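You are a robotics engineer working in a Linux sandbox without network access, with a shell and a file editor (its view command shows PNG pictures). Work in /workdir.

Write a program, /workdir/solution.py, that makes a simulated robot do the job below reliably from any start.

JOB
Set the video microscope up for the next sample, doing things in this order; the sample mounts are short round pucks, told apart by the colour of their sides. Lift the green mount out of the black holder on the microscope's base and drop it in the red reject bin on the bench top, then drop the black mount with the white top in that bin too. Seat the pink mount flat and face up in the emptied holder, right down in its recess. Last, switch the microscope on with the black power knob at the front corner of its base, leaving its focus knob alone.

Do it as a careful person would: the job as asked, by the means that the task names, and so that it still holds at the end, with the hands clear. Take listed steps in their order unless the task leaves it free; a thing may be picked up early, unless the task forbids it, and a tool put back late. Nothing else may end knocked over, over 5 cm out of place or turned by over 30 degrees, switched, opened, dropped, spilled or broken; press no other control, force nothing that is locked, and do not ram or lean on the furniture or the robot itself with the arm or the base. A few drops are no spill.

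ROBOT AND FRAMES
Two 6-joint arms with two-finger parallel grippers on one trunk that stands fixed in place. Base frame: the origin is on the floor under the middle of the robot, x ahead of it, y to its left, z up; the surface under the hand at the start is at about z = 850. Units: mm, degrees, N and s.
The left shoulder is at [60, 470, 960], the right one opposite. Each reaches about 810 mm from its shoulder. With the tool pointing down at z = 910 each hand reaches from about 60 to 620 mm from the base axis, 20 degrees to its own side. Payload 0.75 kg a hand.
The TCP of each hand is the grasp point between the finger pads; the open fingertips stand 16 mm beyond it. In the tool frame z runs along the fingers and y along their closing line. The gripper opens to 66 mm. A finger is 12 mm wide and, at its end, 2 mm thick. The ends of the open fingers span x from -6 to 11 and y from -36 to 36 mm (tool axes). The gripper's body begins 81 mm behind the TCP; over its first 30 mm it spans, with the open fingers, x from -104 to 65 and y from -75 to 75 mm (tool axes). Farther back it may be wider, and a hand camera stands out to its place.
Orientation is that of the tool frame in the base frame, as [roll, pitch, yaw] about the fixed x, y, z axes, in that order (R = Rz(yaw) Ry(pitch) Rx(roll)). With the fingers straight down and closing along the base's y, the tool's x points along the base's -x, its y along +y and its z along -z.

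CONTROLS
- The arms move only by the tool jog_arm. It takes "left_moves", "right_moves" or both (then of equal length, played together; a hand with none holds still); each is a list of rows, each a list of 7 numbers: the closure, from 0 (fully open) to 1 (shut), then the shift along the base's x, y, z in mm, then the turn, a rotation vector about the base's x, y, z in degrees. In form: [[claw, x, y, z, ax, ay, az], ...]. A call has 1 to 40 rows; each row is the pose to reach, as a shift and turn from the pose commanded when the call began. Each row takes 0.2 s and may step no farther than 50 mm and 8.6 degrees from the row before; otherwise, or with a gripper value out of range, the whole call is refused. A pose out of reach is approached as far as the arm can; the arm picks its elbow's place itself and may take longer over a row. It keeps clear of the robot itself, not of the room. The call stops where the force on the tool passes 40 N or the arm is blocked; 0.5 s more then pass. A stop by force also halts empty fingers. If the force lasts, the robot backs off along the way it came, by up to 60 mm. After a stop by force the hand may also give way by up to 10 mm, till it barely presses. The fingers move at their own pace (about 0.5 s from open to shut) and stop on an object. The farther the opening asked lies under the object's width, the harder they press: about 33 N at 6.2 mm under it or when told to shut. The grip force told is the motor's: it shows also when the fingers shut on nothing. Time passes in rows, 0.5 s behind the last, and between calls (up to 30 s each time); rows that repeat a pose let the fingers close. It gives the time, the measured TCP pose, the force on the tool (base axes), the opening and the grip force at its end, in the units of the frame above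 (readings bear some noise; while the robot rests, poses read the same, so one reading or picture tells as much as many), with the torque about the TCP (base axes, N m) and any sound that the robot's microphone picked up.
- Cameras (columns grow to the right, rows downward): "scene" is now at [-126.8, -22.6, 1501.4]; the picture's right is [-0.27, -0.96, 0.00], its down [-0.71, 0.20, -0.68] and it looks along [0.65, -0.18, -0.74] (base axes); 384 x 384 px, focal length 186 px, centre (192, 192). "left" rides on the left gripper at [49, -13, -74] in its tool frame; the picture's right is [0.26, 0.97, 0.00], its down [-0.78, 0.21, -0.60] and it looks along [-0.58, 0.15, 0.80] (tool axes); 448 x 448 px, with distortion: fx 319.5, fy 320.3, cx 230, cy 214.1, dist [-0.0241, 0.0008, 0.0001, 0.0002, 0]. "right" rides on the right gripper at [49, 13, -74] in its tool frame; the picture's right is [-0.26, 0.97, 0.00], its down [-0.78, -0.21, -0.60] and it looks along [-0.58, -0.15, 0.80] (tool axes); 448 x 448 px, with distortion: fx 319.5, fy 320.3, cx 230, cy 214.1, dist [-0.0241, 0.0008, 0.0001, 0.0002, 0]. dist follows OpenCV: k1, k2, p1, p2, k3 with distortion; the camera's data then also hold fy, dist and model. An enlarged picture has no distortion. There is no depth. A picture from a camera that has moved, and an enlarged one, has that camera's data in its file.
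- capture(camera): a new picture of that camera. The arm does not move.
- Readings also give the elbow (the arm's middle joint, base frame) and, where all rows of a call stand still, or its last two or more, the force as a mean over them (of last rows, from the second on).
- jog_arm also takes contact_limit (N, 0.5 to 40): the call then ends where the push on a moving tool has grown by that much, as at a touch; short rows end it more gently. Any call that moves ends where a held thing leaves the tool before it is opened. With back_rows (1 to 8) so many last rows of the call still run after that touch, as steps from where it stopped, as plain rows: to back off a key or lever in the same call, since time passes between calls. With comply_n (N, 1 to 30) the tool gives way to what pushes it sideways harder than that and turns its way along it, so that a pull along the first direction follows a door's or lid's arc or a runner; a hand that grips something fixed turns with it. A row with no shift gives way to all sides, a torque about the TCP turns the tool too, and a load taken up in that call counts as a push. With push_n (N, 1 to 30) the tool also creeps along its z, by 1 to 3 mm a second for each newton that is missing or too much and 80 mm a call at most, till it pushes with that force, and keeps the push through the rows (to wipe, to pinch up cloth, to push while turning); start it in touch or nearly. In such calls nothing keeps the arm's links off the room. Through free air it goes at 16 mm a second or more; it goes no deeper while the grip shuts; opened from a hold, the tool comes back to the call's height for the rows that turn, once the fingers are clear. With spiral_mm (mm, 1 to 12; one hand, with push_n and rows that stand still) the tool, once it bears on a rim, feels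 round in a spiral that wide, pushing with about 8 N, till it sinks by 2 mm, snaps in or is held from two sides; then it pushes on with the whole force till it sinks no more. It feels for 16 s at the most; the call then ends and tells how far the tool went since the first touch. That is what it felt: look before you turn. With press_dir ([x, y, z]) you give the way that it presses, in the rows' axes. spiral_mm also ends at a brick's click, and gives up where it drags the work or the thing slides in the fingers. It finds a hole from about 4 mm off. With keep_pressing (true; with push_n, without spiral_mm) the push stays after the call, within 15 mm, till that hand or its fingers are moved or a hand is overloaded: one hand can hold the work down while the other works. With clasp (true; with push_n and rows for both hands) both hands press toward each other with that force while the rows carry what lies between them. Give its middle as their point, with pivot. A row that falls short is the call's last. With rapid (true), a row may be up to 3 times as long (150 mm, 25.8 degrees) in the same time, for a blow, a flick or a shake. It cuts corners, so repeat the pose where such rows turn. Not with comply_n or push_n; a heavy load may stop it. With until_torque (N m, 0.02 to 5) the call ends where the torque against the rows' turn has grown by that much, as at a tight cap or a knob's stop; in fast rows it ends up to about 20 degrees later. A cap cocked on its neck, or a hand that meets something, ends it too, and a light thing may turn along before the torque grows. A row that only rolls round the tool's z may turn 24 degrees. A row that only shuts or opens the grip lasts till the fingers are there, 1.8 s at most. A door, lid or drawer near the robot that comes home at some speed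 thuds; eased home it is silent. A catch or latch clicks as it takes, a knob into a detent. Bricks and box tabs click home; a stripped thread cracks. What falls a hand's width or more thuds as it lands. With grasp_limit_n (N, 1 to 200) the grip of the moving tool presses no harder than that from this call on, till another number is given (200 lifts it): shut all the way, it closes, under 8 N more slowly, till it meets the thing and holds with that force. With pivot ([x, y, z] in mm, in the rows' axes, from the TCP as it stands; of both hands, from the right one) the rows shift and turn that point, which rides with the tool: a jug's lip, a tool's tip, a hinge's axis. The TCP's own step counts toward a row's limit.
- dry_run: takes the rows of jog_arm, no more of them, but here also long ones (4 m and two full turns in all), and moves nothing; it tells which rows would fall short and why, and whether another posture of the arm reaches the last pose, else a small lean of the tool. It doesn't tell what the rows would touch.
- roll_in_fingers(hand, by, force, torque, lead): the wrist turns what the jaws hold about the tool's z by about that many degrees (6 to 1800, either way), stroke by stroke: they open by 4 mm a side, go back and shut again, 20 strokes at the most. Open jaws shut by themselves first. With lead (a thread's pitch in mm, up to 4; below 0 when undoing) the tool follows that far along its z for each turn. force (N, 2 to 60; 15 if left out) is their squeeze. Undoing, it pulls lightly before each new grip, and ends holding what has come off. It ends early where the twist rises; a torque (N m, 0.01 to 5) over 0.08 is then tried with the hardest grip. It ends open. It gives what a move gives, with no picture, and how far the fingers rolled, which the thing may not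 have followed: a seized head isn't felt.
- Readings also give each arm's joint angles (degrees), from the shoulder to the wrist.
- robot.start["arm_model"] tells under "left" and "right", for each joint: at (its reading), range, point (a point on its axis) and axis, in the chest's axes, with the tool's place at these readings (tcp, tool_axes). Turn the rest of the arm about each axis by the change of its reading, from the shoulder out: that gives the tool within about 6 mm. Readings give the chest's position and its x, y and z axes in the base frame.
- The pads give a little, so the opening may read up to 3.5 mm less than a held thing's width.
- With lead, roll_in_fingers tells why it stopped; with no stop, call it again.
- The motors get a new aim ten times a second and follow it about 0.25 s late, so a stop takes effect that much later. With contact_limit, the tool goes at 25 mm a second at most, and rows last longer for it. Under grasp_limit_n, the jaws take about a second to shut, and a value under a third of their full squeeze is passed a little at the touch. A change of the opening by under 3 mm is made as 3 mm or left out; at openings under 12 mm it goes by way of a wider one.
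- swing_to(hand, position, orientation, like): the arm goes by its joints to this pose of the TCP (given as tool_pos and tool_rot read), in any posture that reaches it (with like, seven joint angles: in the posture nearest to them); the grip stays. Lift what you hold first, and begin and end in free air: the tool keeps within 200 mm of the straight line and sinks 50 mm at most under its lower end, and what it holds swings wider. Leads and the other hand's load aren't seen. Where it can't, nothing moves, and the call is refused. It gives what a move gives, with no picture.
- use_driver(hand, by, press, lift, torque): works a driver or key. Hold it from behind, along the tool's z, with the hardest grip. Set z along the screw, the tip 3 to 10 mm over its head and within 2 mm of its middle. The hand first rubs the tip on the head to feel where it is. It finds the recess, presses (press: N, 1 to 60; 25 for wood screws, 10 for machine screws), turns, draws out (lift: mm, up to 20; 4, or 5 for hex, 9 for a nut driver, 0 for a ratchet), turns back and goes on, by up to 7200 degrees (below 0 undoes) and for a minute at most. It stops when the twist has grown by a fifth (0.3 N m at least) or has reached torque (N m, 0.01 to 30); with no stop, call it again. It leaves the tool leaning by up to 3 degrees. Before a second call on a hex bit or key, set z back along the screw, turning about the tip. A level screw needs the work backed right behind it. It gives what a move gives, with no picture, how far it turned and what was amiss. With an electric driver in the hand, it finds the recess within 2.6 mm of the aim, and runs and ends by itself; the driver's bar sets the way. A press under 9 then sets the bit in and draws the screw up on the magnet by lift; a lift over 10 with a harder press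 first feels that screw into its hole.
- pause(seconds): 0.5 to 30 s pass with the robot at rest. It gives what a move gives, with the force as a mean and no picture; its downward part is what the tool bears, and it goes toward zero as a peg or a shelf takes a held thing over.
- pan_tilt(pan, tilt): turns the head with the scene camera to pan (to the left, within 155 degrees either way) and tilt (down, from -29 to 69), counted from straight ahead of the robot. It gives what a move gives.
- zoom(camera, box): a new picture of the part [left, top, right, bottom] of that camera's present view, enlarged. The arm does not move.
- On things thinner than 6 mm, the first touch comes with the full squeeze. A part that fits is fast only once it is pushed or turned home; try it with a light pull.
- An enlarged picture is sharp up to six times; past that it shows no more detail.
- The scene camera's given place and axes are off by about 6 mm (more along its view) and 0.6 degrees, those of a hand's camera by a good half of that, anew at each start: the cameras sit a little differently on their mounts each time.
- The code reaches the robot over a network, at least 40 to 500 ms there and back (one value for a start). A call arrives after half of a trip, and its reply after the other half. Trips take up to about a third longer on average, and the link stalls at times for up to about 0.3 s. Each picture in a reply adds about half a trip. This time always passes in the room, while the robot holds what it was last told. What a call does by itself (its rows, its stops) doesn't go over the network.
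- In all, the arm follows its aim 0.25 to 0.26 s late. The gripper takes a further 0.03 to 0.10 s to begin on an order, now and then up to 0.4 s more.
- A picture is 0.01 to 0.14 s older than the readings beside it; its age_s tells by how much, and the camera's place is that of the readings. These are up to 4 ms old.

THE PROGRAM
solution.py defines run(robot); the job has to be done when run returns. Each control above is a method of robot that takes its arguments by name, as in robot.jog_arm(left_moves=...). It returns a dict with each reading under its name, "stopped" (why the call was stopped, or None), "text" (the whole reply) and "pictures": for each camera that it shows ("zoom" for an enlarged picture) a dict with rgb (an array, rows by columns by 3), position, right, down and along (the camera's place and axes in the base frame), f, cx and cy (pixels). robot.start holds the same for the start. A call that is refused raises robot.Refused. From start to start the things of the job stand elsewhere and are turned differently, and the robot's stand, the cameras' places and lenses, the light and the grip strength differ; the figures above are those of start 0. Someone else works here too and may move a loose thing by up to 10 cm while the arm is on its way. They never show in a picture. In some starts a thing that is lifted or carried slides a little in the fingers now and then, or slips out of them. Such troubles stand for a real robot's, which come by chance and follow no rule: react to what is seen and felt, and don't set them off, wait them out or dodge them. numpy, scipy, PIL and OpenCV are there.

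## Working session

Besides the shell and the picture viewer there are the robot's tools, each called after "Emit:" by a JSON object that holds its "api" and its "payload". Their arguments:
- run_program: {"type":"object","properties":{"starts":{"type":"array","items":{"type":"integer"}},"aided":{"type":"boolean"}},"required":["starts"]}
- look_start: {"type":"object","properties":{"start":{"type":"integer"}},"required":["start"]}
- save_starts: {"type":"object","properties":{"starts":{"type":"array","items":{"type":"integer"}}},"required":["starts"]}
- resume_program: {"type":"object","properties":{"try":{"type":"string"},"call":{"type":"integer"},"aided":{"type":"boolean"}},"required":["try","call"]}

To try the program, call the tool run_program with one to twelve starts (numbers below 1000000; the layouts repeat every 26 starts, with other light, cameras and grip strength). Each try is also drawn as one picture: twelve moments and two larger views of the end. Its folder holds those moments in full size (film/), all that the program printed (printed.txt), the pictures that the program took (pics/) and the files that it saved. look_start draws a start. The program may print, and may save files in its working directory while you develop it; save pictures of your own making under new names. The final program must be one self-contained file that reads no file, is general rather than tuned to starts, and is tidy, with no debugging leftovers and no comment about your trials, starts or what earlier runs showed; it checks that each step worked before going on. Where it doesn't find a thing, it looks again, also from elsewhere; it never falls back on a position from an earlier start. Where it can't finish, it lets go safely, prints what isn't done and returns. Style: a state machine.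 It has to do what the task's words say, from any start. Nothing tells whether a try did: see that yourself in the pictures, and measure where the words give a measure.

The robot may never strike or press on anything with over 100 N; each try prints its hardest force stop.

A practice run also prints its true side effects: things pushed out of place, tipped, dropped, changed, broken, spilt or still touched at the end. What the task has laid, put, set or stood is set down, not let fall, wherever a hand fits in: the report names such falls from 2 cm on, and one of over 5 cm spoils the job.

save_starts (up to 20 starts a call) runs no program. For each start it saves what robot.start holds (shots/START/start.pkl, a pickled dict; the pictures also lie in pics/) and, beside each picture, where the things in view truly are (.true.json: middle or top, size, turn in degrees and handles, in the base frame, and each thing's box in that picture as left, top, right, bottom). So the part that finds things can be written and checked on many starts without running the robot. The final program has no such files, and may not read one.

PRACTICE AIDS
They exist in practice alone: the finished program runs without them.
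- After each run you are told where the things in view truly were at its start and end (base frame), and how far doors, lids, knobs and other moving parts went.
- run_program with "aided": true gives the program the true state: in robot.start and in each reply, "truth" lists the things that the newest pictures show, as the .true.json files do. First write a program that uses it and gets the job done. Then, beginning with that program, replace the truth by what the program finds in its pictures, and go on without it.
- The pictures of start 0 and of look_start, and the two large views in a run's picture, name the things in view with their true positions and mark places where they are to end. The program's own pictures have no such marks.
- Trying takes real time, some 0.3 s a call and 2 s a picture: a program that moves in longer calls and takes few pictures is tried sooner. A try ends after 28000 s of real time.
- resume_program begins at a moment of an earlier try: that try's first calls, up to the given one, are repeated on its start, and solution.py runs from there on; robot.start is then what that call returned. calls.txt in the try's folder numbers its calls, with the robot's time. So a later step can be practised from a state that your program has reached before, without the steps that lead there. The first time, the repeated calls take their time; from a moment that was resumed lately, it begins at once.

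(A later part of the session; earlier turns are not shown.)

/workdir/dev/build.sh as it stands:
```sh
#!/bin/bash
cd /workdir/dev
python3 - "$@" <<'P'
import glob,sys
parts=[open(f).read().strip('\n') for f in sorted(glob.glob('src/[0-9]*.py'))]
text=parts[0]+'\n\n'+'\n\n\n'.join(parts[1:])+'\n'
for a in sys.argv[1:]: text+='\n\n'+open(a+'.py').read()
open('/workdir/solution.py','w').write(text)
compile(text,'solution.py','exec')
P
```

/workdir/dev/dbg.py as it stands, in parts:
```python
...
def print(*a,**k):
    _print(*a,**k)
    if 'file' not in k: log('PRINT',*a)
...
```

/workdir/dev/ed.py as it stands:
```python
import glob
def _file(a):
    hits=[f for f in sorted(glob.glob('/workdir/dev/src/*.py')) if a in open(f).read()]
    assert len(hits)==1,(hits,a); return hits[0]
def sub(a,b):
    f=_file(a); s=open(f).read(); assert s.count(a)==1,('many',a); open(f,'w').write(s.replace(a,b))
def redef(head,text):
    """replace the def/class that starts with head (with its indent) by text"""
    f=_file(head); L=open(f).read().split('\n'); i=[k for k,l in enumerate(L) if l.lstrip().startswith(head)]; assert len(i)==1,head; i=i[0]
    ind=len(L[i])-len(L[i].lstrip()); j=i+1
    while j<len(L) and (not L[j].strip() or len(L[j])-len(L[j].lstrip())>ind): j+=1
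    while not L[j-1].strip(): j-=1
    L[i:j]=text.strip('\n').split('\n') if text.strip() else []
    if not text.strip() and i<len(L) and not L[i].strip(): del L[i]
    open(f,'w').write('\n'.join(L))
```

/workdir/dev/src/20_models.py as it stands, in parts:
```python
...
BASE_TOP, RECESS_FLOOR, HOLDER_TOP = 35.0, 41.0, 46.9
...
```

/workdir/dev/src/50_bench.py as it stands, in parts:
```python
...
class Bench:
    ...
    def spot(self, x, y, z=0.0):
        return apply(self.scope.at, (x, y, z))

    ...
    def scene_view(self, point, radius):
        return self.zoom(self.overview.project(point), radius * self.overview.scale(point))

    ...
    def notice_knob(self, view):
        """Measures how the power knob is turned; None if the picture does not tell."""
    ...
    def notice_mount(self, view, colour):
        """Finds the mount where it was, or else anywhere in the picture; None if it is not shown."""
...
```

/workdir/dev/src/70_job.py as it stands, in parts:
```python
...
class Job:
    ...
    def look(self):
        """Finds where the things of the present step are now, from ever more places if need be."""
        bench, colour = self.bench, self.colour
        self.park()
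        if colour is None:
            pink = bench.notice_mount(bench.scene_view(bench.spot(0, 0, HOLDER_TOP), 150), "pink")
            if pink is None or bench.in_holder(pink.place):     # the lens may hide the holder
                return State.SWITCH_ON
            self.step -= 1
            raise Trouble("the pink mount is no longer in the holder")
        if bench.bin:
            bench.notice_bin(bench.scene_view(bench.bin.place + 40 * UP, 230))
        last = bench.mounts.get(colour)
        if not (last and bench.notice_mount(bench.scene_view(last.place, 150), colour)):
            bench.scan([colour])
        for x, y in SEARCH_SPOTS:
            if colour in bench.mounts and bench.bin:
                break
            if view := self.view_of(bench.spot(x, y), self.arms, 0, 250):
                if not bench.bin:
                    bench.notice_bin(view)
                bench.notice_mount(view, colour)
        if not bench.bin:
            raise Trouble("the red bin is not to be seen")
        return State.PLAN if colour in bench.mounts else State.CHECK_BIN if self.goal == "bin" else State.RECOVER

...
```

```bash
cd /workdir/dev; cat src/00_head.py src/20_models.py src/40_arm.py
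```

```text
"""Sets the video microscope up for the next sample.

A state machine works through the four steps of the job: the green mount and then the black one
go in the reject bin, the pink one is seated in the holder, and the power knob is turned on.
The scene camera finds the things. Each hand camera, by fitting the microscope's known shape to
its pictures, tells where its hand truly is, and checks every grip, drop and seating.
"""

# ------------------------------------------------------------------------------------------
# Shapes of the things of the job and of the hand
# ------------------------------------------------------------------------------------------

BENCH_Z = 850.0
MOUNT_RADIUS, MOUNT_HEIGHT = 18.85, 26.0
TWO_TONED = ("green", "black")      # these mounts have a white face

# The microscope's frame has its origin on the bench under the holder, x toward its back.
BASE_TOP, RECESS_FLOOR, HOLDER_TOP = 35.0, 41.0, 46.9
RECESS_HALF, HOLDER_HALF, HOLDER_CUT = 22.0, 30.0, 1.15
BASE_XS, BASE_YS = (-143, 222), (-219, 115)
BENCH_FRONT = -316
POWER_KNOB = (-100.0, 70.0, BASE_TOP)
FOCUS_KNOB = (0.0, -120.0, BASE_TOP)
CAPTURE_BUTTON = (-100.0, -170.0, 43.0)
KNOB_OFF, KNOB_ON = 45.0, -45.0
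BAR_TOP = 23.5

BIN_HEIGHT = 99.0
BIN_XS, BIN_YS = (-104, 103), (-69.5, 69.5)


def knob_solids(at, name):
    return [Solid(apply(at, cylinder(16.2, (0, 7.2))), "black", name),
            Solid(apply(at, box((-15.8, 15.8), (-3.8, 3.8), (6, BAR_TOP))), "black", name + " bar")]


def microscope_solids():
    outer, inner, wall = (-HOLDER_HALF, HOLDER_HALF), RECESS_HALF, (RECESS_FLOOR, HOLDER_TOP)
    holder = [chamfered(outer, outer, (BASE_TOP, RECESS_FLOOR), HOLDER_CUT)]
    for side in ((inner, outer[1]), (outer[0], -inner)):
        holder += [chamfered(side, outer, wall, HOLDER_CUT), chamfered(outer, side, wall, HOLDER_CUT)]
    return [Solid(corners, "black", "holder") for corners in holder] + [
        Solid(box(BASE_XS, BASE_YS, (0, BASE_TOP)), None, "base"),
        Solid(cylinder(34, (169, 189)), None, "ring light"),
        Solid(cylinder(21.6, (189, 345)), "black", "tube"),
        Solid(box((-26, 26), (-26, 26), (345, 400)), None, "head"),
        Solid(box((10, 175), (-25, 25), (200, 290)), None, "clamp"),
        Solid(cylinder(13, (BASE_TOP, 460), 150, sides=8), None, "post"),
        Solid(box((142.2, 151), (-248, -70.1), (99.3, 237.7)), "black", "monitor"),
        Solid(box((149, 167), (-178.2, -139.9), (BASE_TOP, 140)), "black", "monitor"),
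        Solid(cylinder(10.7, (38, 46), *CAPTURE_BUTTON[:2]), "blue", "button"),
        *knob_solids(pose(FOCUS_KNOB, rot_z(60)), "focus")]


def neighbour_solids():
    """The room of the instruments to both sides of the microscope and its bin."""
    return [Solid(box((-170, 300), (-900, -452), (0, 92))), Solid(box((-150, 300), (-900, -478), (0, 170))),
            Solid(box((-185, 300), (275, 700), (0, 150)))]


def bin_solids():
    """An open parts bin; its low end leans out toward its own x."""
    (back, front), (right, left), foot, lip = BIN_XS, BIN_YS, 87, 54
    profile = ((back, 0), (back, BIN_HEIGHT), (62, BIN_HEIGHT), (front, lip), (foot, 0))
    pieces = [box((back, foot), BIN_YS, (0, 3)), box((back, back + 3), BIN_YS, (0, BIN_HEIGHT))]
    pieces += [[(x, y, z) for x, z in profile for y in ys] for ys in ((right, right + 3), (left - 3, left))]
    labelled_end = box((foot - 3, foot), BIN_YS, (0,)) + box((front - 3, front), BIN_YS, (lip,))
    return [Solid(corners, "red", "bin") for corners in pieces + [labelled_end]]


class Mount(Body):
    """A sample mount; its frame is at its middle, with z toward its face."""

    def __init__(self, colour, at):
        half, cut = MOUNT_HEIGHT / 2, 0.9
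        top = half - 2.2 * (colour in TWO_TONED)
        side = cylinder(MOUNT_RADIUS, (cut - half, top - cut)) + cylinder(MOUNT_RADIUS - cut, (-half, top))
        solids = [Solid(side, colour, colour, gloss=1.2)]
        if colour in TWO_TONED:
            solids.append(Solid(cylinder(MOUNT_RADIUS - 0.3, (top, half + 0.5)), "white", "face"))
        super().__init__(solids, at)
        self.colour = colour

    def posed(self, at):
        """The same mount at another pose."""
        other = copy(self)
        other.at = at
        return other

    @property
    def axis(self):
        return self.at[:3, 2]

    @property
    def lying(self):
        return abs(self.axis[2]) < 0.5

    @property
    def depth(self):
        """How far its lowest point is below its middle."""
        upright = min(abs(self.axis[2]), 1.0)
        return MOUNT_HEIGHT / 2 * upright + MOUNT_RADIUS * np.sqrt(1 - upright ** 2)


def finger_solids(opening, colour=None):
    solids = []
    for side in (-1, 1):
        tip, waist, root = (box(xs, [side * (opening / 2 + y) for y in ys], (z,)) for xs, ys, z in (
            ((-1.8, 8.1), (0, 1.7), 16), ((-18.3, 16.9), (4.5, 23.4), -30), ((-30, 26), (5, 30), -60)))
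        solids += [Solid(tip + waist, colour, "finger"), Solid(waist + root, None, "finger")]
    return solids


def skin(corners, gap):
    """Points over a solid given by eight corners in the order of box()."""
    grid = np.array(corners, float).reshape(2, 2, 2, 3)
    for axis in range(3):
        low, high = np.take(grid, 0, axis), np.take(grid, 1, axis)
        count = int(np.linalg.norm(high - low, axis=-1).max() // gap) + 2
        grid = np.moveaxis(np.linspace(low, high, count), 0, axis)
    inner = np.zeros(grid.shape[:3], bool)
    inner[1:-1, 1:-1, 1:-1] = True
    return grid[~inner]


def hand_parts(opening, housing):
    """The corners of the hand's parts in the tool frame; housing is the pose of its camera's housing there."""
    block = pose((-82.5, 0, -104.7), rot_y(25))
    return [*(solid.corners for solid in finger_solids(opening)),
            *(box((-22, 22), (s * opening / 2, s * (opening / 2 + 26)), (-81, -60)) for s in (-1, 1)),
            box((-25, 28), (-75, 75), (-122, -81)),
            box((-32, 32), (-35, 35), (-235, -122)),
            apply(block, box((-21, 21), (-21, 21), (-23, 0))),
            apply(housing, box((-8, 8), (-8, 8), (-16, 0)))]


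def hand_points(opening, housing):
    """Points all over the hand, closer together toward the fingertips."""
    return np.vstack([skin(corners, 9 if k < 4 or k > 7 else 14 if k < 7 else 24)
                      for k, corners in enumerate(hand_parts(opening, housing))])

# ------------------------------------------------------------------------------------------
# One arm: kinematics, what its pictures tell of its true pose, and moves against its friction
# ------------------------------------------------------------------------------------------

UPPER_ARM, FOREARM, HAND = np.array([59.55, 0.0, 300.0]), 300.0, 199.8
JOINT_LOW = np.array([-120, -60, 8, -160, 12, -168.0])
JOINT_HIGH = np.array([120, 68, 165, 160, 122, 168.0])
FULL_OPENING = 66.0

# A joint trails its command: by SAG at the middle of a dead band that is SLACK wide each way.
SAG = np.array([0.0, -1.15, -0.4, 0.0, 0.0, 0.0])
SLACK = np.array([0.18, 1.0, 0.45, 0.28, 0.28, 0.25])
FINE = np.array([0.03, 0.04, 0.06, 0.2, 0.12, 0.3])

# The readings' errors: joint offsets, a shift of the whole arm, and a rest that fades as it moves.
OFFSET_SIGMAS, SHIFT_SIGMAS = (2.0, 0.7, 0.7, 3.5, 1.5, 2.0), (9.0, 9.0, 2.0)
REST_SIGMAS = (1.5, 1.5, 1.5, 0.4, 0.4, 0.4)


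class Trouble(Exception):
    """A step did not work out; the job looks again and goes on from what it finds."""


def is_smooth(path):
    """Whether a path of joint angles has no gaps and no leaps."""
    return all(joints is not None for joints in path) and np.abs(np.diff(path, axis=0)).max(initial=0) < 30


class Arm:
    def __init__(self, robot, side):
        self.robot, self.side = robot, side
        self.sign = 1 if side == "right" else -1
        self.shoulder = np.array([60.0, -470.0 * self.sign, 960.0])
        self.error = np.zeros(15)
        self.doubt = spread(*OFFSET_SIGMAS, *SHIFT_SIGMAS, *REST_SIGMAS)
        self.slack = SLACK.copy()
        self.lead = np.zeros(6)     # where each joint's command lies in its dead band
        self.joints = None
        self.read(robot.start)
        self.joints_at_look = self.joints
        self.first_view = View(robot.start["pictures"][side])
        self.camera = self.housing = inverse(self.forward(self.joints)) @ self.first_view.at
        self.camera_set = self.calibrated = False
        self.claw = 1 - min(self.opening / FULL_OPENING, 1.0)
        self.held = None            # the Mount in the fingers, posed in the tool frame

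    # Kinematics

    def links(self, joints):
        """The elbow, the wrist and the tool's axes."""
        s = self.sign
        axes = rot_z(s * joints[0]) @ rot_y(joints[1])
        elbow = self.shoulder + axes @ UPPER_ARM
        axes = axes @ rot_y(joints[2])
        wrist = elbow + FOREARM * axes[:, 2]
        return elbow, wrist, axes @ rot_z(s * joints[3]) @ rot_y(joints[4]) @ rot_z(s * joints[5])

    def forward(self, joints):
        _, wrist, axes = self.links(joints)
        return pose(wrist + HAND * axes[:, 2], axes)

    def stretch(self, at):
        return norm(at[:3, 3] - HAND * at[:3, 2] - self.shoulder)

    def solve(self, at):
        """The joint angles for a tool pose, elbow up and wrist bent forward; None if too far."""
        wrist = at[:3, 3] - HAND * at[:3, 2] - self.shoulder
        upper = norm(UPPER_ARM)
        cosine = (wrist @ wrist - upper ** 2 - FOREARM ** 2) / (2 * upper * FOREARM)
        if abs(cosine) >= 1:
            return None
        bend, crank = np.arccos(cosine), np.arctan2(UPPER_ARM[0], UPPER_ARM[2])
        shoulder = np.degrees(np.arctan2(norm(wrist[:2]), wrist[2]) - crank
                              - np.arctan2(FOREARM * np.sin(bend), upper + FOREARM * cosine))
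        elbow = np.degrees(bend + crank)
        rest = (rot_z(bearing(wrist)) @ rot_y(shoulder + elbow)).T @ at[:3, :3]
        return np.array([self.sign * bearing(wrist), shoulder, elbow, self.sign * bearing(rest[:, 2]),
                         angle_between(rest[:, 2], UP), self.sign * bearing((-rest[2, 0], rest[2, 1]))])

    def true_pose(self, joints, error=None):
        error = self.error if error is None else error
        return nudged(self.forward(joints + error[:6]), error[9:] + np.r_[error[6:9], 0, 0, 0])

    def joints_for(self, at):
        """The readings at which the tool truly has that pose; None where the arm should not go."""
        joints = self.solve(nudged(at, -self.error[9:] - np.r_[self.error[6:9], 0, 0, 0]))
        if joints is None:
            return None
        joints = joints - self.error[:6]
        return joints if np.all((joints > JOINT_LOW) & (joints < JOINT_HIGH)) else None

    @property
    def at(self):
        return self.true_pose(self.joints)

    def solids(self):
        """Rough shapes of the arm as it stands, in the base frame."""
        elbow, wrist, _ = self.links(self.joints + self.error[:6])
        block = np.array(box(*[(-34, 34)] * 3), float)
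        parts = [np.vstack([a + block, b + block]) for a, b in ((self.shoulder, elbow), (elbow, wrist))]
        parts += [apply(self.at, corners) for corners in hand_parts(self.opening, self.housing)]
        return [Solid(corners) for corners in parts]

    # Readings and pictures

    def read(self, reply):
        axes = Rotation.from_euler("xyz", reply[self.side + "_tool_rot"], degrees=True).as_matrix()
        told = np.delete(np.array(reply[self.side + "_joint angles"], float), 2)
        joints = self.solve(pose(reply[self.side + "_tool_pos"], axes))
        if joints is None or np.abs(joints - told).max() > 2:
            joints = told
        self.joints = joints
        self.opening = float(reply[self.side + "_gripper_width"])

    def read_at_rest(self, reply):
        """Reads a reply to a call that left the joints' commands as they were."""
        before = self.joints
        self.read(reply)
        self.lead = np.clip(self.lead - (self.joints - before), -self.slack, self.slack)

    def rest(self):
        self.read_at_rest(self.robot.pause(seconds=0.5))

    def take_view(self):
        """A picture of the hand camera, posed where the camera is believed to be."""
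        self.rest()
        view = View(self.robot.capture(camera=self.side)["pictures"][self.side])
        keep = np.exp(-np.sqrt((norm(self.joints - self.joints_at_look) + 0.3) / 60))
        fade = np.r_[np.ones(9), np.full(6, keep)]
        self.error = self.error * fade
        self.doubt = self.doubt * np.outer(fade, fade)
        self.doubt[9:, 9:] += (1 - keep ** 2) * spread(*REST_SIGMAS)
        self.joints_at_look = self.joints
        if not self.camera_set:
            self.set_camera(view)
        return self.posed_view(view, self.at)

    def posed_view(self, view, at):
        """The hand camera's view with the tool at that pose."""
        view = copy(view)
        view.at = at @ self.camera
        view.riders = [Body(finger_solids(self.opening), inverse(self.camera))]
        return view

    def set_camera(self, view):
        """Finds how the camera truly sits in its housing from the outlines of the open fingers."""
        view.at = self.camera
        fingers = Body(finger_solids(self.opening, "black"), np.eye(4))
        match = view.fit([fingers], [], {view: spread(3, 3, 4, 0.05, 0.05, 0.05)}, (30, 16, 8, 4, 2))
        if match.share > 0.5:
            self.camera, self.camera_set = view.at, True

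    def camera_slopes(self):
        base = self.at @ self.camera
        return np.column_stack([step_between(base, self.true_pose(self.joints, self.error + step) @ self.camera)
                                for step in 0.01 * np.eye(15)]) / 0.01

    def camera_doubt(self):
        slopes = self.camera_slopes()
        return slopes @ self.doubt @ slopes.T

    def learn(self, camera_at, remaining):
        """Takes in the camera's pose as fitted to a picture, with the covariance that remains."""
        slopes, before = self.camera_slopes(), self.camera_doubt()
        gain = self.doubt @ slopes.T @ np.linalg.inv(before)
        for _ in range(2):
            self.error = self.error + gain @ step_between(self.at @ self.camera, camera_at)
        self.doubt = self.doubt - gain @ (before - remaining) @ gain.T

    # Moves

    def line(self, start, goal, gap=10.0):
        """Joint angles along a straight move of the tool; None if it leaves the arm's range."""
        step = step_between(start, goal)
        count = int(max(norm(step[:3]) / gap, norm(step[3:]) / 4)) + 1
        path = [self.joints_for(nudged(start, step * (i + 1) / count)) for i in range(count)]
        return path if is_smooth(path) else None

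    def timed(self, path, speed):
        """The path cut into rows of at most speed mm, easing in and out."""
        path = np.array([self.joints, *path])
        poses = [self.forward(joints) for joints in path]
        steps = [step_between(a, b) for a, b in zip(poses, poses[1:])]
        lengths = [max(norm(s[:3]), 5 * norm(s[3:]), 4 * np.abs(d).max(), 1e-6)
                   for s, d in zip(steps, np.diff(path, axis=0))]
        marks = np.r_[0, np.cumsum(lengths)]
        rows, done = [], 0.0
        while done < marks[-1]:
            done = min(done + min(speed, 5 + done, 2.5 + 0.45 * (marks[-1] - done)), marks[-1])
            rows.append(np.array([np.interp(done, marks, column) for column in path.T]))
        return rows

    def follow(self, path, speed):
        """Runs along a path of joint angles, each joint's command leading it through its friction.
        Returns why the robot stopped short, or None."""
        rows = self.timed(path, speed)
        while rows:
            start, lead_before = self.joints, self.lead
            aim, lead, heading = start.copy(), self.lead.copy(), np.zeros(6)
            origin = last = self.forward(start + lead + SAG)
            moves = []
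            while rows and len(moves) < 36:
                going = np.abs(rows[0] - aim) > FINE
                heading[going] = np.sign(rows[0] - aim)[going]
                aim[going] = rows.pop(0)[going]
                lead[going] = (heading * self.slack)[going]
                step = step_between(last, self.forward(aim + lead + SAG))
                pieces = int(max(norm(step[:3]) / 46, norm(step[3:]) / 8)) + 1
                for i in range(pieces):
                    row = step_between(origin, nudged(last, step * (i + 1) / pieces))
                    moves.append([float(value) for value in (self.claw, *row)])
                last = nudged(last, step)
            reply = self.robot.jog_arm(**{self.side + "_moves": moves + moves[-1:]})
            self.read(reply)
            if reply["stopped"]:
                self.lead = np.zeros(6)
                return reply["stopped"]
            self.note_friction(start, lead_before, aim + lead, heading)
        return None

    def note_friction(self, start, lead_before, command, heading):
        """Keeps track of the dead bands from how each joint answered its command."""
        trailing = command - self.joints
        moved = (self.joints - start) * heading > FINE
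        crossed = moved & (lead_before * heading < 0) & (np.abs(self.joints - start) < 6)
        stuck = ~moved & (trailing * heading > self.slack)
        extra = (trailing * heading - self.slack) / 2
        self.slack = np.clip(self.slack + np.where(crossed | stuck, 0.6 * extra, 0), 0.4 * SLACK, 1.8 * SLACK)
        self.lead = np.where(moved, heading * self.slack, np.clip(trailing, -self.slack, self.slack))

    def run(self, path, speed):
        if path is None:
            raise Trouble(f"the {self.side} arm cannot reach there")
        stopped = self.follow(path, speed)
        if self.held and self.opening < MOUNT_HEIGHT - 6:
            colour, self.held = self.held.colour, None
            raise Trouble(f"the {colour} mount slipped out of the fingers")
        if stopped:
            raise Trouble(f"the {self.side} arm was stopped: {stopped}")

    def go(self, goal, speed=12.0, tolerance=3.0, tries=3):
        """A straight move, made good until the tool is within tolerance of the goal."""
        for _ in range(tries):
            self.run(self.line(self.at, goal), speed)
            if norm(self.at[:3, 3] - goal[:3, 3]) < tolerance:
                return

    def set_opening(self, opening):
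        self.claw = 1 - min(float(opening) / FULL_OPENING, 1.0)
        self.read_at_rest(self.robot.jog_arm(**{self.side + "_moves": [[self.claw, 0, 0, 0, 0, 0, 0]] * 4}))
```

```bash
cd /workdir/dev; python3 - <<'P'
from ed import *
sub('''            pink = bench.notice_mount(bench.scene_view(bench.spot(0, 0, HOLDER_TOP), 150), "pink")
''','''            view = bench.scene_view(bench.spot(0, 0, HOLDER_TOP), 150)
            bench.notice_knob(view)
            pink = bench.notice_mount(view, "pink")
''')
P
./build.sh dbg; python3 -c "print([(s,s%26) for s in (2013,2039,2002,2004,2006,2008,2010,2012,2014,2016,2018,2020)])"
```

```text
[(2013, 11), (2039, 11), (2002, 0), (2004, 2), (2006, 4), (2008, 6), (2010, 8), (2012, 10), (2014, 12), (2016, 14), (2018, 16), (2020, 18)]
```

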